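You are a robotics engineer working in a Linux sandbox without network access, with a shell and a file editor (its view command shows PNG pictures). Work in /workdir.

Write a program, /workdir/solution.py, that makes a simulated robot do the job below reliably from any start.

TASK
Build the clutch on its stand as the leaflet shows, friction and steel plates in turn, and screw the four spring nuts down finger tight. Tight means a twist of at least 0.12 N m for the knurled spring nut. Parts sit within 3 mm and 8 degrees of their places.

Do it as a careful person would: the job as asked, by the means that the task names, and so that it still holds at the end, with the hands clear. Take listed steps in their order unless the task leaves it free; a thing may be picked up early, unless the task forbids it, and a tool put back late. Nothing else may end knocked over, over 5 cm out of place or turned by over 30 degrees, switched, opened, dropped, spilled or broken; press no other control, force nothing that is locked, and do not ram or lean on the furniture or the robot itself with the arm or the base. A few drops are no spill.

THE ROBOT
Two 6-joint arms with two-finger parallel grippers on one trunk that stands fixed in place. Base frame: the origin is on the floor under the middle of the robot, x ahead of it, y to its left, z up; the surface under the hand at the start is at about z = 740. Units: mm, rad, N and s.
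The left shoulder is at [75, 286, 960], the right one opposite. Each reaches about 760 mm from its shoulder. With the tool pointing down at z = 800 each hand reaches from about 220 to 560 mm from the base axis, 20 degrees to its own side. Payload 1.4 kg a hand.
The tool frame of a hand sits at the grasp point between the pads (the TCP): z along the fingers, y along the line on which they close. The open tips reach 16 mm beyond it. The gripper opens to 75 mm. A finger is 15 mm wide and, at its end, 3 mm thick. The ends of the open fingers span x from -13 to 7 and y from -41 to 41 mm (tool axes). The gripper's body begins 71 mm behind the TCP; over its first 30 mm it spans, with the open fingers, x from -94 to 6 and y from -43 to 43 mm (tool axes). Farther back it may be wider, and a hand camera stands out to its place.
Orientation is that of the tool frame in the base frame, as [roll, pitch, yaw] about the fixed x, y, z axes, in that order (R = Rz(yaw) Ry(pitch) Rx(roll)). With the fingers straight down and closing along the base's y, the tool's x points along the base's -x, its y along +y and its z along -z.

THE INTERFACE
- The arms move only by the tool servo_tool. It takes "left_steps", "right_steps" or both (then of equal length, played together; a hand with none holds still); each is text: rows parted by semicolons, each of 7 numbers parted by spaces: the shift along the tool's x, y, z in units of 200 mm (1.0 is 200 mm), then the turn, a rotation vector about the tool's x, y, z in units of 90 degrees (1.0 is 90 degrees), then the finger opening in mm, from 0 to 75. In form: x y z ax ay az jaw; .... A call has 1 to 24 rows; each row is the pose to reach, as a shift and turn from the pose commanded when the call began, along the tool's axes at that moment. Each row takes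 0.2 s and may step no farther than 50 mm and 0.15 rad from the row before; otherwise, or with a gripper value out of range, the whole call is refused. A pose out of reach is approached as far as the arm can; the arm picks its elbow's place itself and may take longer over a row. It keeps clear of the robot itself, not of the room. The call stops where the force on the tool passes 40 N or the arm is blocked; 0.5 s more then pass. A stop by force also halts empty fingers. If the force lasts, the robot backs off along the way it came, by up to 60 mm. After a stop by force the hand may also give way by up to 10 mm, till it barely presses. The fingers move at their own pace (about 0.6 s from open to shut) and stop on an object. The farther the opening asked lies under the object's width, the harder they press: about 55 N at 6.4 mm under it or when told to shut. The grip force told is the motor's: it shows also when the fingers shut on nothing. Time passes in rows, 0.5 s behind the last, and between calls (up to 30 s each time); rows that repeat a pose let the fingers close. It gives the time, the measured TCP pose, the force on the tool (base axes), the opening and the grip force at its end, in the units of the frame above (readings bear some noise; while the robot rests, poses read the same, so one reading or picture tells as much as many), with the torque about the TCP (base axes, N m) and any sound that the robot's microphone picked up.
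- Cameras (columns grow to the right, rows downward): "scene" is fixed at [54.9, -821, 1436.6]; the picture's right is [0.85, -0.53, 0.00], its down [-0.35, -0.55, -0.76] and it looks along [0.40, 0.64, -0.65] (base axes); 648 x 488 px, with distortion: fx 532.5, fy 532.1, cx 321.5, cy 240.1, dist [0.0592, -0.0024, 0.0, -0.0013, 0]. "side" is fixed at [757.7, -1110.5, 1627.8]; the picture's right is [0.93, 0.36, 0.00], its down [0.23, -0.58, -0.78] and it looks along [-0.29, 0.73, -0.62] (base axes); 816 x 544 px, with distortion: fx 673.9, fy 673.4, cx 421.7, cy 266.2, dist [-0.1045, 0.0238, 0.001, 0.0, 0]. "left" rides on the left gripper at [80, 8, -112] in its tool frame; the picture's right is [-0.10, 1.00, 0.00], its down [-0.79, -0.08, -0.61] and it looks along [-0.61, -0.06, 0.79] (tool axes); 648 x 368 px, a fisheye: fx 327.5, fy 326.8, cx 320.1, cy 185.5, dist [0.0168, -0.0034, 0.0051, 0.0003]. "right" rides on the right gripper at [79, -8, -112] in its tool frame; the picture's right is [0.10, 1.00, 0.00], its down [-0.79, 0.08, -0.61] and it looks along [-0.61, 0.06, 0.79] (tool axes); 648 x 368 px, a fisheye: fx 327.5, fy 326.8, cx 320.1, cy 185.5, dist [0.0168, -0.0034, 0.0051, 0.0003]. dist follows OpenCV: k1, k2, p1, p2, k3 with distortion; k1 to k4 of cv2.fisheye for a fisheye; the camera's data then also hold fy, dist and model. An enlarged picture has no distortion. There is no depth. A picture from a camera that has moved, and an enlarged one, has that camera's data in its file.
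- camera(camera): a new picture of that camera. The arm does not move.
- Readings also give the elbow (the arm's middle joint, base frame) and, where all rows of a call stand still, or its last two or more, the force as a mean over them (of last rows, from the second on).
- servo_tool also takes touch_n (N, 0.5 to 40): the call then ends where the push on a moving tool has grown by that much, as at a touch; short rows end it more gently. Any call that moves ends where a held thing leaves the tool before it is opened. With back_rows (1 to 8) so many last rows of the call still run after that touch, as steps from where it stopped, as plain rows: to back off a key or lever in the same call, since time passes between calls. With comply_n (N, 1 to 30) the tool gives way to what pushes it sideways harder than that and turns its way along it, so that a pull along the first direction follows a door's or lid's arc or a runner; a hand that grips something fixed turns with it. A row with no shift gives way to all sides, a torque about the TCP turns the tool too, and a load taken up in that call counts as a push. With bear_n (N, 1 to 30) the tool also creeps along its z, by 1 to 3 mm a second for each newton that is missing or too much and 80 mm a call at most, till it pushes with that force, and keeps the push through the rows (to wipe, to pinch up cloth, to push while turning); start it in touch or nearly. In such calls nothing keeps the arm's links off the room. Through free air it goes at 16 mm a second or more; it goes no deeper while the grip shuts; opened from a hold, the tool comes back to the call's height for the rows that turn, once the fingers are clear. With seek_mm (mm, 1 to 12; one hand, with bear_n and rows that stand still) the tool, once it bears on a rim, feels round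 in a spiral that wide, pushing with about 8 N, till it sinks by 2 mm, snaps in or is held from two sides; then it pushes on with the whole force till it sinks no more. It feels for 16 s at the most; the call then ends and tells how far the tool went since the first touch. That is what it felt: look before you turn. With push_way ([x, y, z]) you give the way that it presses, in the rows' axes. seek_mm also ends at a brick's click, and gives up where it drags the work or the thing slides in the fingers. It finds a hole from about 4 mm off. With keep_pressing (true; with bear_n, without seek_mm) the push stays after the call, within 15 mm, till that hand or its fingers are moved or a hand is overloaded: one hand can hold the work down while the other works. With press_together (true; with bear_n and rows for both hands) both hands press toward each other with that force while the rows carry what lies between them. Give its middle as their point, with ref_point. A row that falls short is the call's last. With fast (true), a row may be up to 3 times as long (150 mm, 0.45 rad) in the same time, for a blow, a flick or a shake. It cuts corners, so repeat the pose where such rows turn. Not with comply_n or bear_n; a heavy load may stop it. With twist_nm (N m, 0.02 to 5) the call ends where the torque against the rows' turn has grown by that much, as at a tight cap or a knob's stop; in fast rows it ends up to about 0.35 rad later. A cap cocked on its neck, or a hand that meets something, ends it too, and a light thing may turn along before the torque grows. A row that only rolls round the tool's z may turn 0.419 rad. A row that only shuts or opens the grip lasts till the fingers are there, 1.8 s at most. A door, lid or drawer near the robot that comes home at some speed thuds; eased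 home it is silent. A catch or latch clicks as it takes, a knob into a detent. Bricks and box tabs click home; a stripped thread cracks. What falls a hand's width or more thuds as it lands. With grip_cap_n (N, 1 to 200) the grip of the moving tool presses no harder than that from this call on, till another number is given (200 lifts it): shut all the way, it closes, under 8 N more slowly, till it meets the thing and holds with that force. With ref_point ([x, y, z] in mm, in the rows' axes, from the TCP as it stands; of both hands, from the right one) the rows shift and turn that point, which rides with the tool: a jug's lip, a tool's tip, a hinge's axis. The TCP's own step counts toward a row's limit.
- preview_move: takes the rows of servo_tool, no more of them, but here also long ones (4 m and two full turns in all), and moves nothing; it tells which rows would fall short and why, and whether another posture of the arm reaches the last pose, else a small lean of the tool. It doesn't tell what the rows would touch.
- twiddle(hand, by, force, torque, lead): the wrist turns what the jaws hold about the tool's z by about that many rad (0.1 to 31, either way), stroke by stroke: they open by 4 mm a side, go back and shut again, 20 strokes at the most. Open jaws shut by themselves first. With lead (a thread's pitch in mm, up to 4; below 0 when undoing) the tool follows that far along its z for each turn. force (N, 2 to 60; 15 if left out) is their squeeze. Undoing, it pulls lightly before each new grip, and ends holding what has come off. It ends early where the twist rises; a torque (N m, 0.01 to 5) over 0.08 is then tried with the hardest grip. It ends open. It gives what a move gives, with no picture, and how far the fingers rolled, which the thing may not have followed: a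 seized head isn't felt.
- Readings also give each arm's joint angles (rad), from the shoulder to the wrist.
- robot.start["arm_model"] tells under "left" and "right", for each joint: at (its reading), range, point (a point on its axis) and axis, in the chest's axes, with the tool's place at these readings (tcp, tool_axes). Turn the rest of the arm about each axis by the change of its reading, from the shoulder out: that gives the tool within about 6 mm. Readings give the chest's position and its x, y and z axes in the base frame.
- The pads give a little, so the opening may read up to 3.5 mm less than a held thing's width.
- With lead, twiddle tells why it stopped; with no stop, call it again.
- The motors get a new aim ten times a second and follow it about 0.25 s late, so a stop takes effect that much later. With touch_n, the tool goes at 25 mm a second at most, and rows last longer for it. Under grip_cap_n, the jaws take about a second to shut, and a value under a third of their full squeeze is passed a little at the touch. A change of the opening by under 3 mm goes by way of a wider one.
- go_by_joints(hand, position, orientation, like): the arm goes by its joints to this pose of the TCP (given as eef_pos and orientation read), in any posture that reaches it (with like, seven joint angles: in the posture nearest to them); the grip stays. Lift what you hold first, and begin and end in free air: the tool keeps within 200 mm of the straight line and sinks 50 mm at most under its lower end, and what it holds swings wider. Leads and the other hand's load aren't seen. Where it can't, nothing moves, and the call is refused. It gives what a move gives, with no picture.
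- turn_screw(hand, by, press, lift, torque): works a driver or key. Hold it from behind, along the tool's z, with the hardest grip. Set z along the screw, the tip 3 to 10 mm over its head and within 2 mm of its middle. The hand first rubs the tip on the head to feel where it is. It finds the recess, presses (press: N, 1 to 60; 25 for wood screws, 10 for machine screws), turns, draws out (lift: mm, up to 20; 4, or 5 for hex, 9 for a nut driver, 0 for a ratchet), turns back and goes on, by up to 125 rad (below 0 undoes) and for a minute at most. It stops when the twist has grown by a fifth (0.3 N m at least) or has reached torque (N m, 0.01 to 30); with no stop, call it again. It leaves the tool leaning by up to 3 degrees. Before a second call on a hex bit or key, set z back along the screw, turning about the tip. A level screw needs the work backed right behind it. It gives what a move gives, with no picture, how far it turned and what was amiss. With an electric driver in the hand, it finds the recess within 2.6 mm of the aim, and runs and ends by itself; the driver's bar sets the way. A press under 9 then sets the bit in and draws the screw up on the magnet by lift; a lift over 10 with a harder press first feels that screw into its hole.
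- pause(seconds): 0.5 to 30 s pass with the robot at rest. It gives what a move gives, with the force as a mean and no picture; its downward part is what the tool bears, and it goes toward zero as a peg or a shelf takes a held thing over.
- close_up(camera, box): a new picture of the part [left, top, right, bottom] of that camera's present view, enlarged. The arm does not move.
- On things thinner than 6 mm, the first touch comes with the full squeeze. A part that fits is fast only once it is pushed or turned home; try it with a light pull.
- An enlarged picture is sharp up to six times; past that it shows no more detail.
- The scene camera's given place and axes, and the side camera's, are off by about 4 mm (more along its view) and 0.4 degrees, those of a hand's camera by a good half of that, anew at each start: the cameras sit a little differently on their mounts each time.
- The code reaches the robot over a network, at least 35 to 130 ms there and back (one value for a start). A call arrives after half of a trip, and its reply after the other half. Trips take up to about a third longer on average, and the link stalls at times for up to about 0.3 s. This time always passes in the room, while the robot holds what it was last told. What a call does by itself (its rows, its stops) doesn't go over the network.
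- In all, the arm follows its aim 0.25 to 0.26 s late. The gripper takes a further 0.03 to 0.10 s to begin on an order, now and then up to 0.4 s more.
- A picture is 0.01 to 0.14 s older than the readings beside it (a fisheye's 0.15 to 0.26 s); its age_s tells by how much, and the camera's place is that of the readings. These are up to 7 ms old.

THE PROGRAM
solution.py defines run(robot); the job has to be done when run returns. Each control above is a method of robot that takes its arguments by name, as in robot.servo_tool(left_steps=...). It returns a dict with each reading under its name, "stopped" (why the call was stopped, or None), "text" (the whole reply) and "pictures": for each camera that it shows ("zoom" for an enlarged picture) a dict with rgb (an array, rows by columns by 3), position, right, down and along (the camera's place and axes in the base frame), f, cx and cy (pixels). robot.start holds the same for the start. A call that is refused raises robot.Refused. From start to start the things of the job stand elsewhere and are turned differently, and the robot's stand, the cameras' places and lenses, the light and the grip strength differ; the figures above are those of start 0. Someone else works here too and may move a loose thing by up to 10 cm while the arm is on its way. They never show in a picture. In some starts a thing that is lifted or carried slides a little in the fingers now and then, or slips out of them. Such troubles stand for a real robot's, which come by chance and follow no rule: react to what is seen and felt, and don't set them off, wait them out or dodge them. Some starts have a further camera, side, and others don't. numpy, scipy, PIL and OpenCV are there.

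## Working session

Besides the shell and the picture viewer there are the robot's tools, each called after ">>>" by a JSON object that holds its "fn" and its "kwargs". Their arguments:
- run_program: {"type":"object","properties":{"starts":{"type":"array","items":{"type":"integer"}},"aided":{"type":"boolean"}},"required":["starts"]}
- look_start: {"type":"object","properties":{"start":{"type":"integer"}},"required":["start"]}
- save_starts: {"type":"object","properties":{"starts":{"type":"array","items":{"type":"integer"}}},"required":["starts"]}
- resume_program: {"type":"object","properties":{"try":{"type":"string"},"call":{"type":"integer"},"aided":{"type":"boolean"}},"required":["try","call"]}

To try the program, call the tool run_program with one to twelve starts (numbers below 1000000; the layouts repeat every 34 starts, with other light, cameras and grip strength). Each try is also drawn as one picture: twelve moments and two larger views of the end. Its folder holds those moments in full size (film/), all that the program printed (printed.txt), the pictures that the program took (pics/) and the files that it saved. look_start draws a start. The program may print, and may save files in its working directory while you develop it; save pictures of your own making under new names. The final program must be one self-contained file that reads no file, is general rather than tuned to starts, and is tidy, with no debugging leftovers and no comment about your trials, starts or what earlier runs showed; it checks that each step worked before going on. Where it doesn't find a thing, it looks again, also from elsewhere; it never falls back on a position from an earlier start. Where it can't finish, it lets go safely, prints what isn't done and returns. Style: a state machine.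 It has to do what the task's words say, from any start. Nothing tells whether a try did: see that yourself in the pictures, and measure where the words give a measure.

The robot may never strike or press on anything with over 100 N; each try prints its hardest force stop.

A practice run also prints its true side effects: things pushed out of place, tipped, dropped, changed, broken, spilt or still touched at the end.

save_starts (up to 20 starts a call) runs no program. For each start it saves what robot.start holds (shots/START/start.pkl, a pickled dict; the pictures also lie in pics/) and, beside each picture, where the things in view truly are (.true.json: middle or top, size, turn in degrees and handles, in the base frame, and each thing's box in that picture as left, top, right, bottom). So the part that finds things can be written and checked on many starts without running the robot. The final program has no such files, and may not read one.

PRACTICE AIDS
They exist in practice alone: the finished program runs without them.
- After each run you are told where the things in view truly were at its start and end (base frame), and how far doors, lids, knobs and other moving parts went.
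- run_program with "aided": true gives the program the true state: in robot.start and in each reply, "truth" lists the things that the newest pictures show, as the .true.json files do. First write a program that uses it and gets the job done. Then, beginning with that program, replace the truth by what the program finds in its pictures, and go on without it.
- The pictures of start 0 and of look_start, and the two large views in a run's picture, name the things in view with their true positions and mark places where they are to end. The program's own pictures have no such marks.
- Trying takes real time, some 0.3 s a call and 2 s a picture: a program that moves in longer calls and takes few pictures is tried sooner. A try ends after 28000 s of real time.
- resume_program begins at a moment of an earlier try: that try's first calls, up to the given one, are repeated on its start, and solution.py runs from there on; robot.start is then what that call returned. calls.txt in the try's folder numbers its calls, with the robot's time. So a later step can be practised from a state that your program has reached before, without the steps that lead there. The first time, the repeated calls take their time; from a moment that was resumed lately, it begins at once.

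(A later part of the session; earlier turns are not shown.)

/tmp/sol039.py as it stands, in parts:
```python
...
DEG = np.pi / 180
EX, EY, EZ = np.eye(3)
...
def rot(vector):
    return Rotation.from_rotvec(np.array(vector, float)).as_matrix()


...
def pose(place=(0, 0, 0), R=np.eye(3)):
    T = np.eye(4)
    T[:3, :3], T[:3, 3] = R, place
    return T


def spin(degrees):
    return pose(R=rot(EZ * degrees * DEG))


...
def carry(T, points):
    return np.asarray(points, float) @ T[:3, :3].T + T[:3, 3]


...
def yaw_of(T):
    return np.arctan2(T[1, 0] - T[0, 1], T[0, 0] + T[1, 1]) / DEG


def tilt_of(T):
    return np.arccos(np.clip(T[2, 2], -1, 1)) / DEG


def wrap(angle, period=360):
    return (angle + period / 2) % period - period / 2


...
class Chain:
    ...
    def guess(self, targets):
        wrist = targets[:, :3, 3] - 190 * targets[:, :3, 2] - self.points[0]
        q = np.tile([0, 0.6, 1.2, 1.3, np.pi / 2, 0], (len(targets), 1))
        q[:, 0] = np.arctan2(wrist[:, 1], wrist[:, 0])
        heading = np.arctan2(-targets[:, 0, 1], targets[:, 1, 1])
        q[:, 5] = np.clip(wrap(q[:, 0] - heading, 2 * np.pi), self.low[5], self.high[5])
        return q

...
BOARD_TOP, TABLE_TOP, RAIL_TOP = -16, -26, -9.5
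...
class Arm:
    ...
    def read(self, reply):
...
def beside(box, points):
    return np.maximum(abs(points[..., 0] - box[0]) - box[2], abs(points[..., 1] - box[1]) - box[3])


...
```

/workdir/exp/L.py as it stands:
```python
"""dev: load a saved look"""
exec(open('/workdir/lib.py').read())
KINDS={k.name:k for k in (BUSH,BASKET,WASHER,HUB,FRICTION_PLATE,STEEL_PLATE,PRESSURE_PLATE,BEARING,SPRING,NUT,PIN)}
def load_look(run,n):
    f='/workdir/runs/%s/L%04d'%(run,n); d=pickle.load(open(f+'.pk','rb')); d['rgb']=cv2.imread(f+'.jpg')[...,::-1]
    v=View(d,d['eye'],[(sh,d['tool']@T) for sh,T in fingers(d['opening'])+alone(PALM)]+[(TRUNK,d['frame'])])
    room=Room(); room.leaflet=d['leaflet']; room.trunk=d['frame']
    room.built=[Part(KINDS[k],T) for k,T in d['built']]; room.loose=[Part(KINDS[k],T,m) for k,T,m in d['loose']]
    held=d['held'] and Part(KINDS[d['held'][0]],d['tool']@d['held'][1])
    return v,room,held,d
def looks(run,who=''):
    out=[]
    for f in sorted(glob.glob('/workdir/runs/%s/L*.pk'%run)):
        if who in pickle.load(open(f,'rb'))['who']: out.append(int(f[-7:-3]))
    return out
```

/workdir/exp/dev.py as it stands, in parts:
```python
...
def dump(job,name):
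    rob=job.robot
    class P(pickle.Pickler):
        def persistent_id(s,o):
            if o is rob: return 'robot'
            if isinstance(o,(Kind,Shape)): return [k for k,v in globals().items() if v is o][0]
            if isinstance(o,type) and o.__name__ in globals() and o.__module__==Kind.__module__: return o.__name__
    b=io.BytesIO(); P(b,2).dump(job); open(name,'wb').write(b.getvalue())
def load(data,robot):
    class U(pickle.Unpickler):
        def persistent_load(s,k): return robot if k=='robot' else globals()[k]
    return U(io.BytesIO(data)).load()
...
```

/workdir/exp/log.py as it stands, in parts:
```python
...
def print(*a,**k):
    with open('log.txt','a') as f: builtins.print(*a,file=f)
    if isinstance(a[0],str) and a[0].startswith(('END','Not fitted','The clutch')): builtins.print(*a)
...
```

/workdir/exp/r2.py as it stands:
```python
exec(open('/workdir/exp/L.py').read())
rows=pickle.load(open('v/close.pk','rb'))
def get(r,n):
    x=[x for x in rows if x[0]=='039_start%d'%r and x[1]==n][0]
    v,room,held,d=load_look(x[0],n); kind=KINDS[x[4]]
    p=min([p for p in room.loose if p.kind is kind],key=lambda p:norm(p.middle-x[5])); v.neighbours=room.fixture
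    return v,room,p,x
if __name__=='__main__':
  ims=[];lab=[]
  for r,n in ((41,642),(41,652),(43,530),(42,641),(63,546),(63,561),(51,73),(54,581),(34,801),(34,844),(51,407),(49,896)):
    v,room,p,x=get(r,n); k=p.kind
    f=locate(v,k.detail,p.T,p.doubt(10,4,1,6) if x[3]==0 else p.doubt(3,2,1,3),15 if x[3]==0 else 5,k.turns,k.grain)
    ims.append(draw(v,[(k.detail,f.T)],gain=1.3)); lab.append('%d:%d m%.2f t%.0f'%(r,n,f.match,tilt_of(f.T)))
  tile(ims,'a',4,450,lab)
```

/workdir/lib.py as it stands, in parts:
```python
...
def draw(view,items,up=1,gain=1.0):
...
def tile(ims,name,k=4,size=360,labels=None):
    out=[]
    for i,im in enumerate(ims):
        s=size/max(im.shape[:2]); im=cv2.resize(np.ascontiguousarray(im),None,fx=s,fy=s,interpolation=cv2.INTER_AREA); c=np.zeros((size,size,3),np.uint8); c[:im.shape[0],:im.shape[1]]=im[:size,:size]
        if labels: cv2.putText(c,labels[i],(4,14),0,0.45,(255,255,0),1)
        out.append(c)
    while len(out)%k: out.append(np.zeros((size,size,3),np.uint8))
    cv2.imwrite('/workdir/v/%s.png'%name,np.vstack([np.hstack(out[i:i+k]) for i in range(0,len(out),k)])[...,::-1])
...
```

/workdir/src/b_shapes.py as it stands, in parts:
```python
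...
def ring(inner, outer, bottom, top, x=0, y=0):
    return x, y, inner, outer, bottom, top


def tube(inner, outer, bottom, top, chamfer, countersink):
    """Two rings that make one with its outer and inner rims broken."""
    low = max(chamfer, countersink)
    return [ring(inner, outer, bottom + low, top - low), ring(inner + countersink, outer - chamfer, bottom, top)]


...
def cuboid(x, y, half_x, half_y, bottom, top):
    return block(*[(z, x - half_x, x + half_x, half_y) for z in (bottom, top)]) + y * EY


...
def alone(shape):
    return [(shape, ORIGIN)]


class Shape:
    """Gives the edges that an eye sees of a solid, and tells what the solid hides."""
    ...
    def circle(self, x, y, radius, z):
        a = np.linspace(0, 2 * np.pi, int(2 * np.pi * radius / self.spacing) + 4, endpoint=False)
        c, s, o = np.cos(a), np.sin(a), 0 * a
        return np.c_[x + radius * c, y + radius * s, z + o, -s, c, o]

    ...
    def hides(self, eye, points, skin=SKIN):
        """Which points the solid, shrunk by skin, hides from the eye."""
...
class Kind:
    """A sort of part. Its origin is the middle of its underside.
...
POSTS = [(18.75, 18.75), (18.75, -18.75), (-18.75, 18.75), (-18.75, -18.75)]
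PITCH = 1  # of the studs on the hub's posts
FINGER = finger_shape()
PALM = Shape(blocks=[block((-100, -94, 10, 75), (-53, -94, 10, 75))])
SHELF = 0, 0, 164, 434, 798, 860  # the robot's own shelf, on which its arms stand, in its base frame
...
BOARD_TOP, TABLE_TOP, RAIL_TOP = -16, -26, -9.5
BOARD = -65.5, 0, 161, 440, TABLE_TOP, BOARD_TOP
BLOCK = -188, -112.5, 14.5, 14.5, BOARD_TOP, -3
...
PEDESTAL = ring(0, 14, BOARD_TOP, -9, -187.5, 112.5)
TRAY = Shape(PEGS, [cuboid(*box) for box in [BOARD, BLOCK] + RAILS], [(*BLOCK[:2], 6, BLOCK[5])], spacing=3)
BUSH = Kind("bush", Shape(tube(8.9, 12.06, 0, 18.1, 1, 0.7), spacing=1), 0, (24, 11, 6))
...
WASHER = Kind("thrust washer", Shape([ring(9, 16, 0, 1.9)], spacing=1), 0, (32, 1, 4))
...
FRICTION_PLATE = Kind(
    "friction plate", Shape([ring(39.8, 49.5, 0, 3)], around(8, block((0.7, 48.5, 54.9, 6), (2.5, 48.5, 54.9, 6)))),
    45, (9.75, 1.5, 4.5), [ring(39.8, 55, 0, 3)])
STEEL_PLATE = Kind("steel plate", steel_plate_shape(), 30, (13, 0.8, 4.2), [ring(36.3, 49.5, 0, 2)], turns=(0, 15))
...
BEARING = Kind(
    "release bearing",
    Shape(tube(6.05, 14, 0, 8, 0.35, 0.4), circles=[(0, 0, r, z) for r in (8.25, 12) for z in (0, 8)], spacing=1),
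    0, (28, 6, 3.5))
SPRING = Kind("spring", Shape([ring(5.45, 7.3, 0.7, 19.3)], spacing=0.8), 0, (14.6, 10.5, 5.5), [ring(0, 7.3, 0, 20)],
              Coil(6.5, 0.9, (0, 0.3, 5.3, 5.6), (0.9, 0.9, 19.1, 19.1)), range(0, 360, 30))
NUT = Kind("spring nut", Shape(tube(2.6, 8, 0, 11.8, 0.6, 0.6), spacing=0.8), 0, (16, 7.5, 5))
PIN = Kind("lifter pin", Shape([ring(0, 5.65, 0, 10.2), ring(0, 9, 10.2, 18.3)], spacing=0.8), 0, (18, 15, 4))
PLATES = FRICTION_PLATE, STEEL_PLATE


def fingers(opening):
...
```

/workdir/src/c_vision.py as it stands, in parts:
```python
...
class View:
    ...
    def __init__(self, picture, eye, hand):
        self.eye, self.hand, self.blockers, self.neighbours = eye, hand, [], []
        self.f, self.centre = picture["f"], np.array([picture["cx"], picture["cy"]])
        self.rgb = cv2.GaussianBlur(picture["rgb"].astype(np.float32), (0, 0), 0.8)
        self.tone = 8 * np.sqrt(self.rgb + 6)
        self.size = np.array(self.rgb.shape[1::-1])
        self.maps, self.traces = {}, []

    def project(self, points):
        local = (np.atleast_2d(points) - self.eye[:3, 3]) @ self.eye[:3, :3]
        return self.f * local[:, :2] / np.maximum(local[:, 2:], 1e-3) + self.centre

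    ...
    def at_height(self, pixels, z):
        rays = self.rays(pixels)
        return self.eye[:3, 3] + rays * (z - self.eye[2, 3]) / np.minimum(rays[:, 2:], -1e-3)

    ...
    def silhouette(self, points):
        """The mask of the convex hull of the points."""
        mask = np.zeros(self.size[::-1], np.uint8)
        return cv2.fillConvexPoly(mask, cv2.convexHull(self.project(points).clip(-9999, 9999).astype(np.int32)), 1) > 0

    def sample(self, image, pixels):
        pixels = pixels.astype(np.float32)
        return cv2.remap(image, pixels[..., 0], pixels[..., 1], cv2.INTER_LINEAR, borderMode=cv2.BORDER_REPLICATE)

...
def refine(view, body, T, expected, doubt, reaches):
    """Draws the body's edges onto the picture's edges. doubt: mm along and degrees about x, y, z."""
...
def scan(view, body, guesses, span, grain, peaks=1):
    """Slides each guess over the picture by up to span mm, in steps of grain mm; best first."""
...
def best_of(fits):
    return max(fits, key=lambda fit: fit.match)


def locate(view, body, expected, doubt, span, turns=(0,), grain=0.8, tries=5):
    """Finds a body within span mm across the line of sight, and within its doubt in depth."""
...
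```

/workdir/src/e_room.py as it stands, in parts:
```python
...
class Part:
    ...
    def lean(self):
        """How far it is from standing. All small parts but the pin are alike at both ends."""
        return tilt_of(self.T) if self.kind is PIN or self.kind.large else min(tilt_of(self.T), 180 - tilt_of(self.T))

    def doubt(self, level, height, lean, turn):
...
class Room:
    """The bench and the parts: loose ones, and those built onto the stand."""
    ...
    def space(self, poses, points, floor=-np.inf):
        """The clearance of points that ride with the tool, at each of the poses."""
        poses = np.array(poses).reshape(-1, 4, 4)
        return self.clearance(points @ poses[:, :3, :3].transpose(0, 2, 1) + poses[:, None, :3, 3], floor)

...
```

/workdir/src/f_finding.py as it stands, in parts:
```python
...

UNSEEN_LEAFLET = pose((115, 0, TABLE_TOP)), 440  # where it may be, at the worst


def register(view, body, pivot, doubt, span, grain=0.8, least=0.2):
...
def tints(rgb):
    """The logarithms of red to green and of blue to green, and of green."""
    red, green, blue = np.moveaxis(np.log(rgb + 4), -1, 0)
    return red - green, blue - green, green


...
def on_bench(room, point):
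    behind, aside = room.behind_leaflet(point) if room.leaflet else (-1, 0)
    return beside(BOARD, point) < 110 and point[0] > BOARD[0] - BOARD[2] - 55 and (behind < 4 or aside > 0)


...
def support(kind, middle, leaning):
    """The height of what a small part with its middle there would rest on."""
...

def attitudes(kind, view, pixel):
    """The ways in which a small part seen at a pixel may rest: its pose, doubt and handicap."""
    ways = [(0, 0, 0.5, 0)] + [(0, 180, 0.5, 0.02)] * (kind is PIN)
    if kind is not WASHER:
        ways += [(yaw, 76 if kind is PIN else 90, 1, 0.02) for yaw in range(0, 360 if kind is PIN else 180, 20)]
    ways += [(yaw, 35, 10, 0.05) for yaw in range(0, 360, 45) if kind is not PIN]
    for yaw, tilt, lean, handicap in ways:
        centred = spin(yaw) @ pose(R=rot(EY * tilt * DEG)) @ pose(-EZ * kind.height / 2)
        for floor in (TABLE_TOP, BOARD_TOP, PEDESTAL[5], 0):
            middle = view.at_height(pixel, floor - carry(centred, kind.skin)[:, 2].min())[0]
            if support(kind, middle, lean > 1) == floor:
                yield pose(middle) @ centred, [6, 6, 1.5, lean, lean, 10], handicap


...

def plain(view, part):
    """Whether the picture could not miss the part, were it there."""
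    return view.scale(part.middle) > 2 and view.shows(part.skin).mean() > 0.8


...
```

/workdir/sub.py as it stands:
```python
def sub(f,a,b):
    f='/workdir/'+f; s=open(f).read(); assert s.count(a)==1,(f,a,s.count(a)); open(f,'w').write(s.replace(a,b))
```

View /workdir/v/a.png

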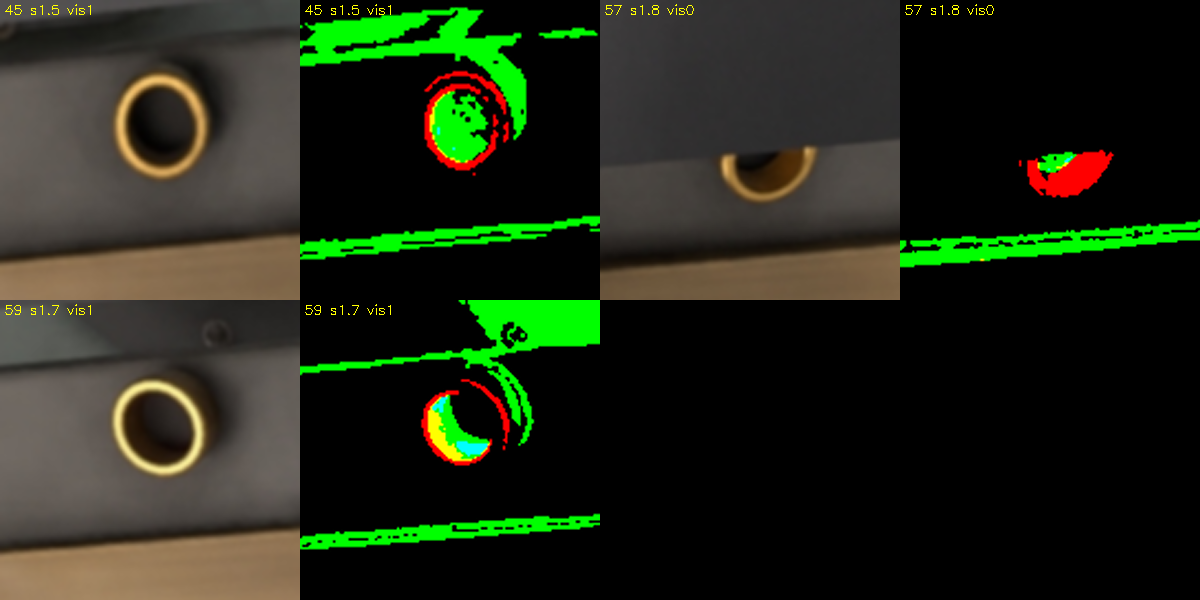

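```bash
cd /workdir; cp -r src src_039; cat > /tmp/e1.py <<'P'
from sub import sub
s=open('src/f_finding.py').read()
a=s.index('def attitudes('); b=s.index('def plain(')
new='''def flipped(kind, T):
    return T @ pose(EZ * kind.height, np.diag([1.0, -1, -1]))


def knurl(view, T):
    """How much plainer a nut's flutes are at the top of pose T than at its foot. Its true foot is smooth."""
    eye = carry(inv(T), view.eye[:3, 3])
    a = np.arctan2(eye[1], eye[0]) + np.arange(-52, 53, 1.5) * DEG
    wave, depths = np.hanning(len(a) - 1) * np.exp(1j * FLUTES * a[1:]), []
    for heights in (np.arange(9.75, 11.6, 0.25), np.arange(0.25, 2.1, 0.25)):
        points = np.stack(np.broadcast_arrays(7.9 * np.cos(a), 7.9 * np.sin(a), heights[:, None]), -1).reshape(-1, 3)
        tone = view.sample(view.tone, view.project(carry(T, points)).reshape(len(heights), -1, 2))
        depths.append(norm(wave @ np.diff(tone, axis=1), axis=1).mean() + 1)
    return np.log(depths[0] / depths[1])


def attitudes(room, kind, view, pixel):
    """The ways in which a small part seen at a pixel may rest: kind, pose, doubt and handicap."""
    ways = [(0, 0, 0.5, 0)] + [(0, 180, 0.5, 0)] * (kind is PIN)
    if kind is not WASHER:
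        ways += [(yaw, 76 if kind is PIN else 90, 1, 0.02) for yaw in range(0, 360 if kind is PIN else 180, 20)]
    ways += [(yaw, 35, 10, 0.04) for yaw in range(0, 360, 45) if kind is not PIN]
    for yaw, tilt, lean, handicap in ways:
        centred = spin(yaw) @ pose(R=rot(EY * tilt * DEG)) @ pose(-EZ * kind.height / 2)
        for floor in (TABLE_TOP, BOARD_TOP, PEDESTAL[5], 0):
            T = pose(view.at_height(pixel, floor - carry(centred, kind.skin)[:, 2].min())[0]) @ centred
            if support(kind, Part(kind, T).middle, lean > 1) == floor:
                unpropped = lean > 1 and room.space(T, kind.skin, floor)[0] > 5
                yield kind, T, [6, 6, 1.5, lean, lean, 10], handicap + 0.1 * unpropped


class Patches:
    """Where a picture has the colour of a kind of small part, apart from the fingers and from other things."""

    def __init__(self, view, kind, others, scale):
        self.view, self.scale = view, scale
        self.free = ~self.covered([carry(T, shape.creases[:, :3]) for shape, T in view.hand[:2]], 1.5)
        if kind in (BEARING, PIN, WASHER):
            self.free &= ~self.covered([part.skin for part in others] + [cuboid(*Room.BASE), cuboid(*BLOCK)], 3)
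        else:
            self.free &= ~self.covered([part.skin for part in others if any({kind, part.kind} <= set(kinds) for kinds in COLOURS)], 3)
        mask = cv2.morphologyEx((self.coloured(kind) & self.free).astype(np.uint8), cv2.MORPH_CLOSE, self.disc(1.2))
        cv2.drawContours(mask, cv2.findContours(mask, cv2.RETR_EXTERNAL, cv2.CHAIN_APPROX_SIMPLE)[0], -1, 1, -1)
        count, labels = cv2.connectedComponents(self.opened(mask))
        self.blobs = [labels == k for k in range(1, count)]

    def disc(self, radius):
        return cv2.getStructuringElement(cv2.MORPH_ELLIPSE, (2 * int(radius * self.scale) + 1,) * 2)

    def opened(self, mask):
        return cv2.morphologyEx(mask.astype(np.uint8), cv2.MORPH_OPEN, self.disc(3.5))

    def covered(self, solids, margin):
        mask = sum(map(self.view.silhouette, solids), np.zeros(self.view.size[::-1], np.uint8))
        return cv2.dilate(mask, self.disc(margin)) > 0

    def coloured(self, kind):
        red, blue, level = tints(self.view.rgb)
        if kind is NUT:
            return blue - red > 0.55
        if kind in (SPRING, BUSH):
            return (blue < np.where(self.covered([cuboid(*BOARD)], 6), -0.6, -0.35)) & (red < 0.35 - blue / 5)
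        if kind is BEARING:
            return (red > 0.36) & (blue > -0.7) & (red + blue / 2 > 0.2)
        small = cv2.resize((level * 40).astype(np.uint8), None, fx=0.25, fy=0.25, interpolation=cv2.INTER_AREA)
        shade = cv2.resize(cv2.medianBlur(small, 2 * int(7 * self.scale) + 1), tuple(self.view.size)) / 40 - level
        return (shade > 0.9) | (shade > 0.4) & (red < 0.1) & (blue > -0.12)

    def overlap(self, part, blob):
        """How well the part accounts for the blob, from 0 to 1. Of the bearing only the nearer seal has colour."""
        eye, skin = self.view.eye[:3, 3], part.skin
        if part.kind is BEARING:
            near = BEARING.height * (carry(inv(part.T), eye)[2] > 4)
            skin = carry(part.T, BEARING.shape.circle(0, 0, 12, near)[:, :3])
        hidden = TRAY.hides(eye, skin + 2 * EZ)
        hull, slack = self.view.silhouette(skin if hidden.all() else skin[~hidden]) & self.free, 10 * self.scale ** 2
        return ((hull & blob).sum() + slack) / ((hull | blob).sum() + 2 * slack)

    def explain(self, blob, guesses, span=7):
        """The small part that best accounts for a blob and for the edges about it."""
        def rated(kind, fit, handicap):
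            return Part(kind, fit.T, (fit.match + self.overlap(Part(kind, fit.T), blob)) / 2 - handicap)

        view, rough, parts = self.view, [], []
        for kind, expected, doubt, handicap in guesses:
            fits = scan(view, alone(kind.shape), [expected], span, 0.5, 3 if self.scale > 3 else 1)
            if fits:
                rough.append((best_of(rated(kind, fit, handicap) for fit in fits), expected, doubt, handicap))
        rough.sort(key=lambda guess: -guess[0].match)
        for part, expected, doubt, handicap in rough[:5] + [guess for guess in rough[5:] if guess[3] <= 0]:
            kind = part.kind
            fit = refine(view, alone(kind.shape), part.T, expected, doubt, (5, 3, 2))
            if kind is SPRING and self.scale > 3:
                coil = (scan(view, kind.detail, [fit.T @ spin(turn) for turn in kind.turns], 1, 0.3) or [fit])[0].T
                fit = refine(view, kind.detail, coil, expected @ spin(yaw_of(inv(expected) @ coil)), doubt, (3, 2))
            parts.append(rated(kind, fit, handicap))
        return best_of(parts) if parts else None


def middle_of(blob):
    return np.argwhere(blob).mean(0)[::-1]


def small_parts(view, room, large):
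    scale, parts = view.scale(view.at_height(view.size * (0.5, 0.3), BOARD_TOP)[0]), []
    for kinds in COLOURS:
        patches = Patches(view, kinds[0], room.built + large + parts, scale)
        for blob in patches.blobs:
            while blob.any():
                place = view.at_height(middle_of(blob), BOARD_TOP)[0]
                if not on_bench(room, place) or not 90 < blob.sum() / view.scale(place) ** 2 < 1800:
                    break
                part = patches.explain(blob, [way for kind in kinds for way in attitudes(room, kind, view, middle_of(blob))])
                if part is None or part.match < 0.35 or not view.silhouette(part.skin)[blob].any():
                    break
                if part.kind is NUT and scale > 3 and knurl(view, part.T) < 0:
                    part.T = flipped(NUT, part.T)
                parts.append(part)
                blob = patches.opened(blob & ~view.silhouette(part.skin)) > 0
    return parts


def recognise(view, room, part, span, anyhow):
    """A small part as a close picture shows it within span of its place: as it was thought to rest, or else anyhow."""
    kind, others, scale = part.kind, copy(room), 5
    view = view.shrunk(view.scale(part.middle) / scale)
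    others.loose = [other for other in room.loose if other is not part]
    patches = Patches(view, kind, others.built + others.loose, scale)
    pixel, blob = view.project(part.middle)[0], np.zeros(view.size[::-1], bool)
    near = [blob for blob in patches.blobs if norm(middle_of(blob) - pixel) < (span + kind.radius / 2) * scale]
    if near:
        blob = min(near, key=lambda blob: norm(middle_of(blob) - pixel))
    guesses = [(kind, part.T, part.doubt(span * 0.6, 3, 1 if part.level else 6, 6), -0.02 * anyhow)]
    if anyhow:
        guesses += [(kind, flipped(kind, part.T), guesses[0][2], 0)] * (kind is PIN)
        guesses += attitudes(others, kind, view, middle_of(blob) if near else pixel)
    seen = patches.explain(blob, guesses, span)
    if seen and anyhow and kind is NUT:
        seen.T = flipped(NUT, seen.T) if seen.T[:3, 2] @ part.T[:3, 2] < 0 else seen.T
        seen.T = flipped(NUT, seen.T) if knurl(view, seen.T) < -0.2 else seen.T
    return seen


'''
open('src/f_finding.py','w').write(s[:a]+new+s[b:])
sub('src/f_finding.py',"UNSEEN_LEAFLET = pose((115, 0, TABLE_TOP)), 440  # where it may be, at the worst\n","UNSEEN_LEAFLET = pose((115, 0, TABLE_TOP)), 440  # where it may be, at the worst\nCOLOURS = [NUT], [SPRING, BUSH], [BEARING], [PIN, WASHER]  # small parts that are blue, yellow, red and dark\n")
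sub('src/b_shapes.py',"PITCH = 1  # of the studs on the hub's posts\n","PITCH = 1    # of the studs on the hub's posts\nFLUTES = 24  # round a nut\n")
sub('src/c_vision.py','''    def project(self, points):''','''    def shrunk(self, factor):
        small = copy(self)
        small.rgb = cv2.resize(self.rgb, None, fx=1 / factor, fy=1 / factor, interpolation=cv2.INTER_AREA)
        small.f, small.centre = self.f / factor, (self.centre + 0.5) / factor - 0.5
        small.develop()
        return small

    def project(self, points):''')
sub('src/c_vision.py','''        self.tone = 8 * np.sqrt(self.rgb + 6)
''','''        self.develop()

    def develop(self):
        self.tone = 8 * np.sqrt(self.rgb + 6)
''')
sub('src/e_room.py','''        """How far it is from standing. All small parts but the pin are alike at both ends."""
        return tilt_of(self.T) if self.kind is PIN or self.kind.large else min(tilt_of(self.T), 180 - tilt_of(self.T))
''','''        """How far it is from standing as it should."""
        return min(tilt_of(self.T), 180 - tilt_of(self.T)) if self.kind in ALIKE else tilt_of(self.T)

    @property
    def level(self):
        """Whether it rests flat on an end or on its side, rather than leans."""
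        return abs(wrap(tilt_of(self.T), 90)) < 15
''')
sub('src/b_shapes.py',"PLATES = FRICTION_PLATE, STEEL_PLATE\n","PLATES = FRICTION_PLATE, STEEL_PLATE\nALIKE = BUSH, WASHER, BEARING, SPRING  # at both ends\n")
P
python3 /tmp/e1.py; cat > exp/r4.py <<'P'
exec(open('/workdir/exp/L.py').read())
rows=pickle.load(open('v/close.pk','rb'))
part_of=int(sys.argv[1]); out=[]
for i,x in enumerate(rows):
    if x[2]!='part' or x[0][:3]!='039' or x[4]=='thrust washer' or i%2!=part_of: continue
    v,room,held,d=load_look(x[0],x[1]); kind=KINDS[x[4]]
    p=min([p for p in room.loose if p.kind is kind],key=lambda p:norm(p.middle-x[5])); v.neighbours=room.fixture
    t=time.time(); s=recognise(v,room,p,15 if x[3]==0 else 5,x[3]==0); t=time.time()-t
    f=locate(v,kind.detail,p.T,p.doubt(10,4,1,6) if x[3]==0 else p.doubt(3,2,1,3),15 if x[3]==0 else 5,kind.turns,kind.grain)
    out.append((x,p.T,s and s.T,s and s.match,f.T,f.match,t,s and kind is NUT and knurl(v.shrunk(v.scale(p.middle)/5),s.T)))
pickle.dump(out,open('v/rec%d.pk'%part_of,'wb'))
P
cat > exp/r5.py <<'P'
exec(open('/workdir/exp/L.py').read())
R=sorted(pickle.load(open('v/rec0.pk','rb'))+pickle.load(open('v/rec1.pk','rb')),key=lambda r:r[0][:2])
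for name,kind in KINDS.items():
  for k in (0,1):
    S=[r for r in R if r[0][4]==name and min(r[0][3],1)==k and r[2] is not None]
    if not S: continue
    d=[norm(Part(kind,r[2]).middle-Part(kind,r[4]).middle) for r in S if r[5]>0.3]
    print(name,k,len(S),'merit',np.percentile([r[3] for r in S],(0,10,50,100)),'vs old',np.percentile(d,(50,90,100)),'time %.2f'%np.mean([r[6] for r in S]), np.percentile([r[7] for r in S],(0,5,50)) if kind is NUT else '')
for x,T,S,m,F,fm,t,kn in R:
    kind=KINDS[x[4]]
    if S is None: print(x[0][9:],x[1],x[4],'none'); continue
    c=T[:3,2]@S[:3,2]; ch=np.degrees(np.arccos(np.clip(abs(c) if kind in ALIKE else c,-1,1)))
    if ch>10 or m<0.45: print(x[0][9:],x[1],x[4],'k%d'%x[3],'was t%d true %s -> t%.0f change %.0f m%.2f old %.2f'%(x[6],x[7],tilt_of(S),ch,m,fm),'kn %.1f'%kn if kind is NUT else '')
P
time (python3 exp/r4.py 0 & python3 exp/r4.py 1; wait); python3 exp/r5.py
```

```text
bush 0 16 merit [0.45 0.66 0.73 0.79] vs old [0.17 0.38 0.8 ] time 0.14 
bush 1 15 merit [0.26 0.67 0.72 0.79] vs old [0.19 0.63 0.77] time 0.03 
release bearing 0 20 merit [0.15 0.21 0.77 0.82] vs old [ 0.39  0.53 10.82] time 0.24 
release bearing 1 14 merit [0.38 0.64 0.79 0.82] vs old [0.34 0.4  0.48] time 0.03 
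spring 0 61 merit [0.31 0.6  0.72 0.77] vs old [0.8  2.77 5.58] time 0.67 
spring 1 70 merit [0.24 0.56 0.68 0.74] vs old [0.95 2.09 4.3 ] time 0.14 
spring nut 0 67 merit [0.23 0.56 0.73 0.82] vs old [0.14 0.47 1.49] time 0.19 [0.03 0.65 1.93]
spring nut 1 62 merit [0.53 0.62 0.73 0.8 ] vs old [0.17 0.45 1.28] time 0.03 [-2.47 -2.08  1.52]
lifter pin 0 8 merit [0.54 0.6  0.71 0.78] vs old [0.3  1.74 3.14] time 0.22 
lifter pin 1 6 merit [0.54 0.58 0.67 0.7 ] vs old [0.34 0.44 0.46] time 0.03 
34 702 spring nut k0 was t90 true None -> t90 change 180 m0.73 old 0.34 kn 2.1
34 801 spring nut k0 was t90 true None -> t90 change 180 m0.66 old 0.22 kn 1.7
34 851 spring nut k0 was t0 true None -> t179 change 178 m0.68 old 0.35 kn 1.0
34 871 spring nut k0 was t29 true None -> t180 change 151 m0.55 old 0.16 kn 1.3
34 878 spring nut k0 was t29 true None -> t180 change 152 m0.56 old 0.12 kn 1.7
34 884 spring nut k0 was t28 true None -> t180 change 152 m0.57 old 0.13 kn 2.2
34 891 spring nut k0 was t27 true None -> t180 change 153 m0.55 old 0.16 kn 1.4
34 898 spring nut k0 was t0 true None -> t179 change 179 m0.67 old 0.32 kn 1.2
34 1026 spring nut k0 was t0 true None -> t179 change 179 m0.68 old 0.34 kn 1.3
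35 587 release bearing k0 was t0 true 0 -> t90 change 90 m0.15 old 0.01 
35 1114 spring nut k0 was t0 true None -> t180 change 180 m0.65 old 0.20 kn 1.9
35 1120 spring nut k0 was t0 true None -> t179 change 179 m0.68 old 0.31 kn 2.2
35 1146 spring nut k0 was t0 true None -> t179 change 179 m0.67 old 0.31 kn 1.4
35 1258 spring nut k0 was t0 true None -> t179 change 179 m0.66 old 0.29 kn 1.8
35 1414 spring nut k0 was t0 true None -> t180 change 180 m0.66 old 0.31 kn 2.0
35 1567 spring nut k0 was t0 true None -> t180 change 180 m0.66 old 0.32 kn 1.5
35 1717 spring nut k0 was t0 true None -> t179 change 179 m0.64 old 0.30 kn 1.8
35 1899 spring nut k0 was t1 true None -> t90 change 88 m0.31 old 0.18 kn 0.8
35 1902 spring nut k0 was t1 true None -> t90 change 92 m0.23 old 0.17 kn 0.3
35 1905 spring nut k0 was t1 true None -> t148 change 150 m0.28 old 0.19 kn 0.6
38 723 spring nut k0 was t89 true None -> t91 change 179 m0.74 old 0.39 kn 1.2
38 832 spring nut k0 was t90 true None -> t90 change 180 m0.75 old 0.42 kn 2.4
38 854 spring nut k0 was t90 true None -> t90 change 180 m0.73 old 0.44 kn 1.6
41 89 spring k0 was t0 true 0 -> t0 change 1 m0.31 old 0.32 
41 92 spring k1 was t0 true 0 -> t0 change 1 m0.34 old 0.33 
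41 558 spring k1 was t0 true 0 -> t1 change 1 m0.25 old 0.33 
41 564 spring k3 was t0 true 0 -> t0 change 0 m0.24 old 0.30 
42 52 bush k1 was t90 true 90 -> t90 change 0 m0.26 old 0.38 
42 540 spring k0 was t0 true 0 -> t0 change 0 m0.35 old 0.37 
43 399 spring k0 was t1 true 0 -> t1 change 1 m0.37 old 0.34 
43 401 spring k1 was t1 true 0 -> t1 change 0 m0.24 old 0.31 
43 536 spring k0 was t89 true 90 -> t90 change 3 m0.38 old 0.34 
49 896 spring nut k0 was t0 true None -> t180 change 179 m0.66 old 0.26 kn 1.7
51 73 bush k0 was t0 true 0 -> t1 change 0 m0.45 old 0.14 
54 487 release bearing k0 was t0 true 26 -> t34 change 34 m0.20 old 0.09 
54 509 release bearing k0 was t89 true 26 -> t34 change 62 m0.21 old 0.05 
54 531 release bearing k0 was t89 true 26 -> t34 change 62 m0.27 old 0.06 
54 553 release bearing k0 was t90 true 26 -> t34 change 62 m0.26 old 0.05 
54 575 release bearing k0 was t89 true 26 -> t35 change 61 m0.23 old 0.06 
54 581 release bearing k0 was t30 true 26 -> t28 change 3 m0.25 old 0.23 
54 584 release bearing k1 was t30 true 26 -> t32 change 1 m0.38 old 0.22 
63 554 spring k0 was t32 true 90 -> t90 change 66 m0.58 old 0.14 
63 585 spring k0 was t0 true 90 -> t90 change 90 m0.63 old 0.22 
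63 1143 lifter pin k0 was t0 true 180 -> t179 change 179 m0.63 old 0.14 
63 1149 lifter pin k0 was t0 true 180 -> t179 change 179 m0.64 old 0.13 
real	1m21.665s
user	2m39.186s
sys	0m0.716s
```

```bash
cd /workdir; cat > exp/r6.py <<'P'
exec(open('/workdir/exp/r2.py').read().split("if __name__")[0])
ims=[];lab=[]
_ex=Patches.explain
def w(self,blob,*a):
    global PB; PB=self,blob; return _ex(self,blob,*a)
Patches.explain=w
for a in sys.argv[1:]:
    r,n=map(int,a.split(':')); v,room,p,x=get(r,n); k=p.kind
    s=recognise(v,room,p,15 if x[3]==0 else 5,x[3]==0); pt,blob=PB
    im=draw(pt.view,[(k.detail,s.T)],up=2,gain=1.3)
    up=lambda m:cv2.resize(m.astype(np.uint8),im.shape[1::-1],interpolation=cv2.INTER_NEAREST)
    for m,c in [(b,(255,128,0)) for b in pt.blobs]+[(blob,(255,0,0)),(pt.free,(0,200,255))]:
        cv2.drawContours(im,cv2.findContours(up(m),cv2.RETR_LIST,cv2.CHAIN_APPROX_NONE)[0],-1,c,1)
    ims.append(im); lab.append('%d:%d m%.2f ov%.2f t%.0f'%(r,n,s.match,pt.overlap(s,blob),tilt_of(s.T)))
tile(ims,'a',4,420,lab)
P
python3 exp/r6.py 41:89 41:558 42:52 42:540 43:401 43:536 54:487 54:581 63:546 63:1155 34:844 41:642
```

```text
(no output)
```

View /workdir/v/a.png

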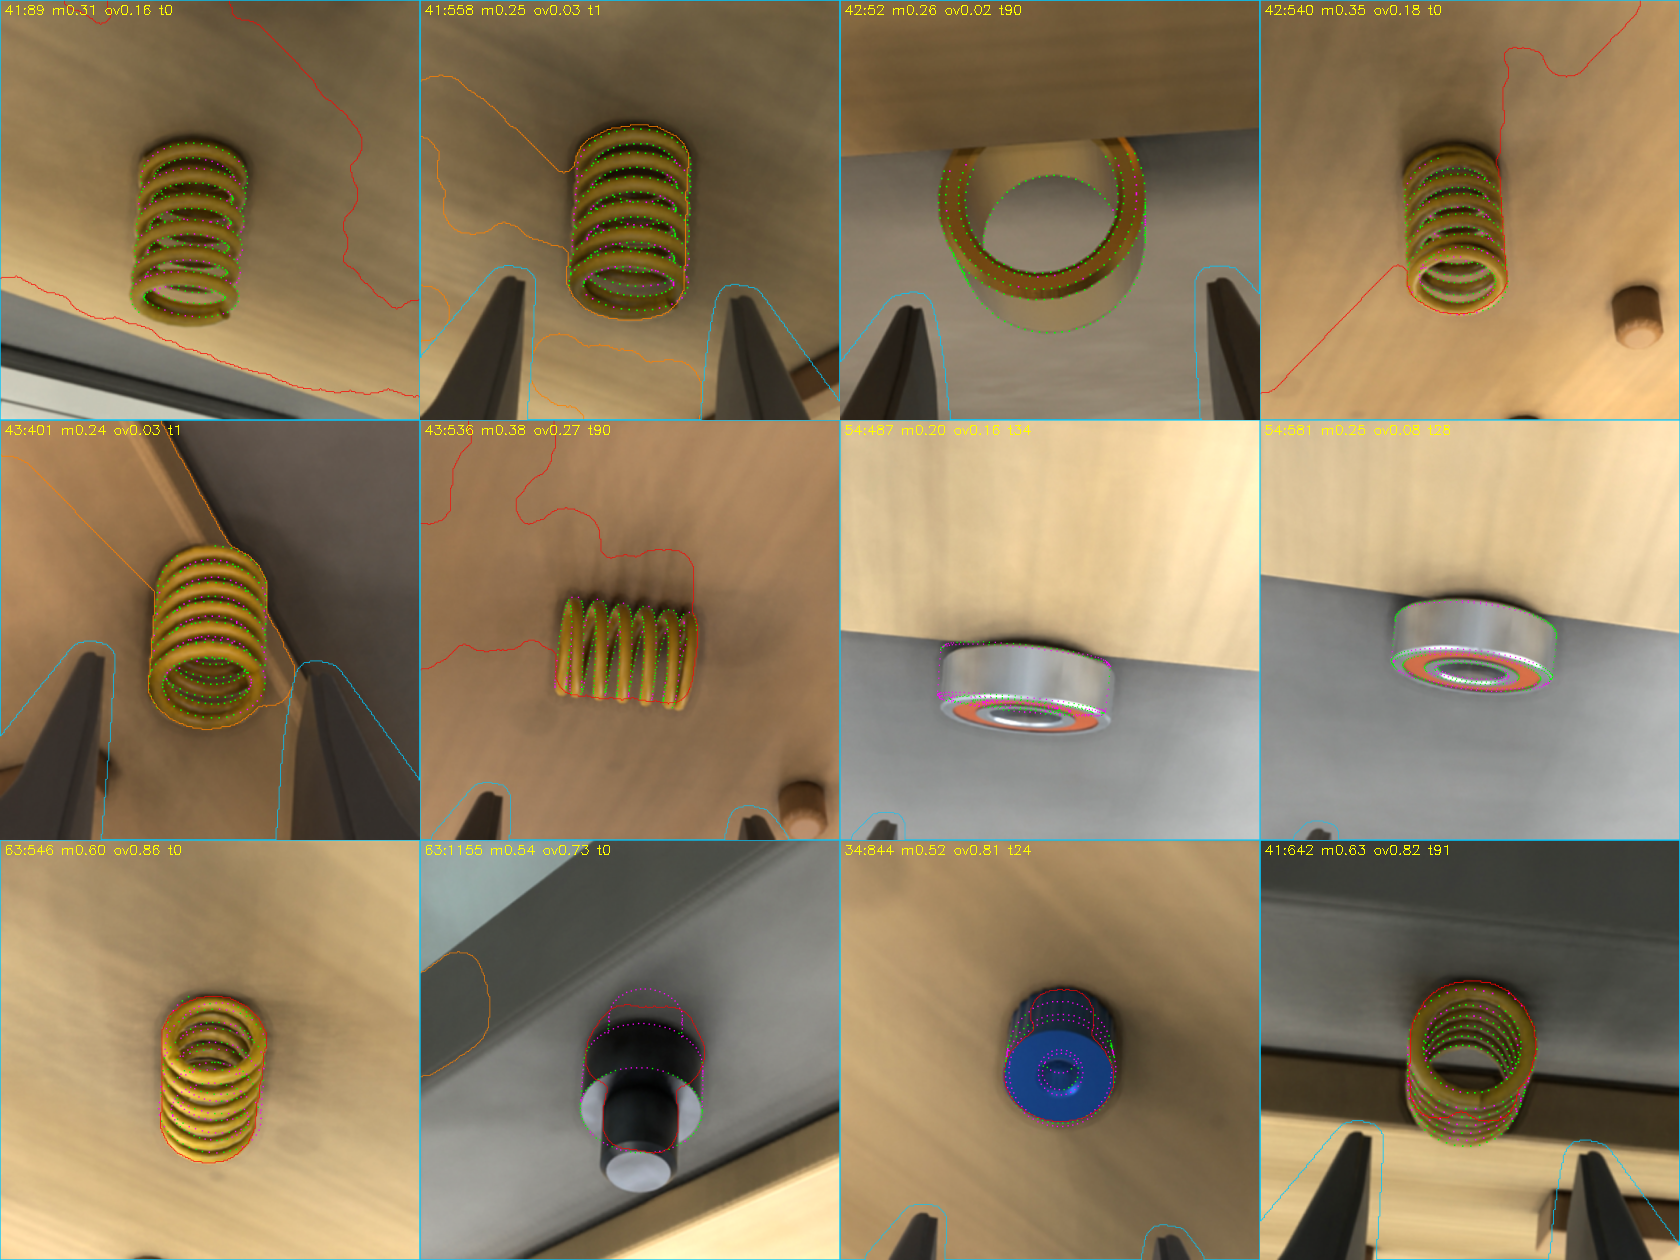

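```bash
cd /workdir; cat > exp/r7.py <<'P'
exec(open('/workdir/exp/L.py').read())
for run in sorted(glob.glob('runs/039_*')+glob.glob('runs/031_*')):
    r=run.split('/')[-1]; M=[];F=[]
    if not glob.glob(run+'/L*.pk'): continue
    for who in ('glance','look<advance'):
        for n in looks(r,who)[:14]:
            v,room,held,d=load_look(r,n)
            m=v.silhouette(cuboid(*BOARD)); red,blue,level=tints(v.rgb); m&=(red>0.08)&(blue<-0.15)
            if m.sum()>5000: M.append(np.percentile(blue[m],(10,50)))
    if M: M=np.array(M); print(r,len(M),'p10',np.percentile(M[:,0],(0,50,100)),'median',np.percentile(M[:,1],(0,50,100)))
P
python3 exp/r7.py
```

```text
039_start34 28 p10 [-0.38 -0.35 -0.29] median [-0.34 -0.3  -0.26]
039_start35 28 p10 [-0.35 -0.32 -0.3 ] median [-0.3  -0.28 -0.26]
039_start36 9 p10 [-0.34 -0.31 -0.27] median [-0.29 -0.27 -0.24]
039_start38 22 p10 [-0.39 -0.35 -0.33] median [-0.35 -0.32 -0.29]
039_start41 28 p10 [-0.42 -0.37 -0.33] median [-0.38 -0.34 -0.3 ]
039_start42 23 p10 [-0.46 -0.44 -0.37] median [-0.43 -0.4  -0.34]
039_start43 26 p10 [-0.41 -0.39 -0.36] median [-0.38 -0.35 -0.33]
039_start49 22 p10 [-0.43 -0.38 -0.34] median [-0.36 -0.33 -0.31]
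039_start51 22 p10 [-0.42 -0.39 -0.35] median [-0.38 -0.35 -0.32]
039_start54 28 p10 [-0.32 -0.28 -0.24] median [-0.29 -0.24 -0.21]
039_start63 23 p10 [-0.37 -0.31 -0.27] median [-0.31 -0.27 -0.23]
039_start67 14 p10 [-0.36 -0.35 -0.31] median [-0.32 -0.31 -0.27]
```

```bash
cd /workdir; cat > /tmp/e2.py <<'P'
from sub import sub
sub('src/f_finding.py','''            return (blue < np.where(self.covered([cuboid(*BOARD)], 6), -0.6, -0.35)) & (red < 0.35 - blue / 5)
''','''            pixels = np.indices(self.view.size).T.reshape(-1, 2)
            wood = np.any([beside(BOARD, self.view.at_height(pixels, z)) < 6 for z in (RAIL_TOP, TABLE_TOP)], 0)
            return (blue < np.where(wood.reshape(blue.shape), -0.6, -0.35)) & (red < 0.35 - blue / 5)
''')
sub('src/f_finding.py','''    def explain(self, blob, guesses, span=7):
        """The small part that best accounts for a blob and for the edges about it."""
        def rated(kind, fit, handicap):
            return Part(kind, fit.T, (fit.match + self.overlap(Part(kind, fit.T), blob)) / 2 - handicap)
''','''    def explain(self, blob, guesses, span=7, share=0.5):
        """The small part that best accounts for the edges and, for a share of its rating, for the blob."""
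        def rated(kind, fit, handicap):
            return Part(kind, fit.T, (1 - share) * fit.match + share * self.overlap(Part(kind, fit.T), blob) - handicap)
''')
sub('src/f_finding.py',"seen = patches.explain(blob, guesses, span)","seen = patches.explain(blob, guesses, span, SHARE)")
P
python3 /tmp/e2.py; cat > exp/r8.py <<'P'
exec(open('/workdir/exp/r2.py').read().split("if __name__")[0])
SHARE=0.2
_best=best_of
for a in sys.argv[1:]:
    r,n=map(int,a.split(':')); v,room,p,x=get(r,n); k=p.kind
    def best_of(f):
        f=list(f); global LAST; LAST=f; return _best(f)
    s=recognise(v,room,p,15,True)
    print(a,k.name,'true',x[7],' '.join('t%.0f/h%.0f:%.2f'%(tilt_of(q.T),q.heading,q.match) for q in LAST))
P
python3 exp/r8.py 41:89 42:540 43:536 54:487 54:509 54:581 63:546 63:554 63:1155 63:1143 34:844 34:871 41:639 42:641 35:587 51:407 51:73 2>&1 | tail -20
```

```text
41:89 spring true 0 t0/h142:0.51 t0/h-59:0.46 t90/h37:0.32 t91/h20:0.31 t32/h43:0.23
42:540 spring true 0 t0/h161:0.59 t0/h-176:0.53 t91/h120:0.40 t90/h102:0.35 t90/h23:0.22
43:536 spring true 90 t90/h16:0.55 t90/h16:0.53 t90/h1:0.34 t90/h41:0.31 t0/h64:0.23
54:487 release bearing true 26 t34/h-91:0.25 t0/h-131:0.14 t0/h-146:0.12 t34/h-89:0.08 t34/h-134:0.10 t0/h85:0.11
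54:509 release bearing true 26 t34/h-91:0.24 t0/h-94:0.10 t89/h119:0.09 t90/h38:0.12 t90/h38:0.08
54:581 release bearing true 26 t28/h-89:0.35 t36/h-90:0.21 t0/h-11:0.13 t35/h-132:0.11 t34/h-47:0.12
63:546 spring true 90 t0/h-70:0.44 t0/h48:0.41 t90/h38:0.46 t90/h21:0.43 t90/h58:0.34
63:554 spring true 90 t90/h39:0.42 t90/h21:0.39 t0/h153:0.34 t31/h6:0.34 t36/h180:0.24
63:1155 lifter pin true 180 t179/h-119:0.52 t180/h-150:0.18 t1/h-126:0.36 t0/h57:0.42 t76/h141:0.29
63:1143 lifter pin true 180 t179/h160:0.49 t179/h163:0.48 t76/h-137:0.34 t0/h-133:0.34 t76/h-128:0.32 t0/h-133:0.32
34:844 spring nut true None t0/h-156:0.34 t150/h38:0.34 t90/h41:0.33 t91/h23:0.26 t90/h60:0.27
34:871 spring nut true None t180/h113:0.39 t32/h97:0.39 t90/h97:0.35 t90/h82:0.29 t89/h119:0.30
Traceback (most recent call last):
  File "/workdir/exp/r8.py", line 5, in <module>
    r,n=map(int,a.split(':')); v,room,p,x=get(r,n); k=p.kind
                                          ~~~^^^^^
  File "<string>", line 4, in get
IndexError: list index out of range
```

```bash
cd /workdir; cat > /tmp/e3.py <<'P'
from sub import sub
sub('src/b_shapes.py','''NUT = Kind("spring nut", Shape(tube(2.6, 8, 0, 11.8, 0.6, 0.6), spacing=0.8), 0, (16, 7.5, 5))
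PIN = Kind("lifter pin", Shape([ring(0, 5.65, 0, 10.2), ring(0, 9, 10.2, 18.3)], spacing=0.8), 0, (18, 15, 4))
''','''NUT = Kind("spring nut", Shape([ring(2.6, 8, 0, 11.2), ring(3.2, 7.4, 1, 11.8)], circles=[(0, 0, 3.3, 0)], spacing=0.8),
           0, (16, 7.5, 5))
PIN = Kind("lifter pin", Shape([ring(0, 5.65, 1, 10.2), ring(0, 9, 10.2, 18.3), ring(0, 4.7, 0, 5)], spacing=0.8),
           0, (18, 15, 4))
''')
sub('src/f_finding.py','''    ways = [(0, 0, 0.5, 0)] + [(0, 180, 0.5, 0)] * (kind is PIN)
    if kind is not WASHER:
        ways += [(yaw, 76 if kind is PIN else 90, 1, 0.02) for yaw in range(0, 360 if kind is PIN else 180, 20)]
    ways += [(yaw, 35, 10, 0.04) for yaw in range(0, 360, 45) if kind is not PIN]
''','''    ways = [(0, 0, 0.5, 0)] + [(0, 180, 0.5, 0)] * (kind not in ALIKE)
    if kind is not WASHER:
        ways += [(yaw, 76 if kind is PIN else 90, 1, 0.02) for yaw in range(0, 180 if kind in ALIKE else 360, 20)]
    ways += [(yaw, tilt, 8, 0.04) for yaw in range(0, 360, 45) for tilt in (26, 42) if kind is not PIN]
''')
sub('src/f_finding.py','''            fit = refine(view, alone(kind.shape), part.T, expected, doubt, (5, 3, 2))
''','''            fit = refine(view, alone(kind.shape), part.T, expected, doubt, (9, 6, 4, 3, 2) if self.scale > 3 else (5, 3, 2))
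''')
sub('src/f_finding.py',"doubt, (3, 2))","doubt, (5, 4, 3, 2))")
P
python3 /tmp/e3.py; python3 exp/r8.py 41:89 42:540 43:536 54:487 54:509 54:581 63:546 63:554 63:1155 63:1143 34:844 34:871  42:641 35:587 51:407 51:73 2>&1 | tail -20; sed -i 's/^rows=pickle/SHARE=0.2\nrows=pickle/' exp/r2.py exp/r4.py;  python3 exp/r6.py 41:89 43:536 54:487 54:581 63:546 63:1155 34:844 42:641
```

```text
41:89 spring true 0 t0/h-42:0.57 t0/h22:0.46 t90/h38:0.33 t90/h21:0.31 t26/h34:0.26
42:540 spring true 0 t0/h78:0.58 t0/h-100:0.51 t90/h120:0.39 t90/h104:0.36 t90/h22:0.22
43:536 spring true 90 t90/h16:0.57 t90/h16:0.52 t90/h4:0.36 t90/h41:0.31 t0/h65:0.23
54:487 release bearing true 26 t42/h-88:0.34 t26/h-89:0.36 t42/h-88:0.27 t0/h-65:0.14 t0/h-65:0.13 t0/h78:0.11
54:509 release bearing true 26 t31/h-85:0.24 t36/h-87:0.12 t0/h-105:0.10 t89/h119:0.09 t90/h37:0.11
54:581 release bearing true 26 t42/h-89:0.30 t26/h-89:0.43 t26/h-90:0.40 t43/h-88:0.17 t0/h13:0.14
63:546 spring true 90 t0/h-164:0.46 t0/h-112:0.41 t90/h38:0.45 t89/h25:0.46 t90/h57:0.35
63:554 spring true 90 t90/h32:0.60 t90/h23:0.40 t0/h154:0.35 t24/h88:0.26 t43/h46:0.25 t34/h3:0.34
63:1155 lifter pin true 180 t179/h-122:0.45 t180/h112:0.26 t1/h59:0.45 t0/h60:0.41 t76/h138:0.31
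63:1143 lifter pin true 180 t179/h163:0.44 t180/h142:0.38 t76/h-137:0.34 t0/h-127:0.34 t76/h-128:0.31 t0/h-143:0.30
34:844 spring nut true None t180/h92:0.43 t0/h-125:0.35 t31/h-141:0.36 t90/h41:0.35 t90/h-139:0.31
34:871 spring nut true None t180/h-123:0.50 t0/h101:0.39 t33/h98:0.38 t90/h-83:0.37 t90/h97:0.34
42:641 spring true 0 t1/h-40:0.57 t0/h-74:0.53 t20/h-135:0.34 t43/h-137:0.29 t90/h36:0.31
35:587 release bearing true 0 t90/h120:0.04 t0/h131:0.05 t0/h67:0.02 t90/h137:0.03 t90/h-0:0.01
51:407 release bearing true 41 t39/h-160:0.64 t40/h-172:0.54 t41/h-153:0.56 t27/h-137:0.40 t23/h-161:0.40
51:73 bush true 0 t1/h-5:0.35 t0/h-18:0.32 t90/h19:0.32 t91/h99:0.25 t89/h82:0.24
```

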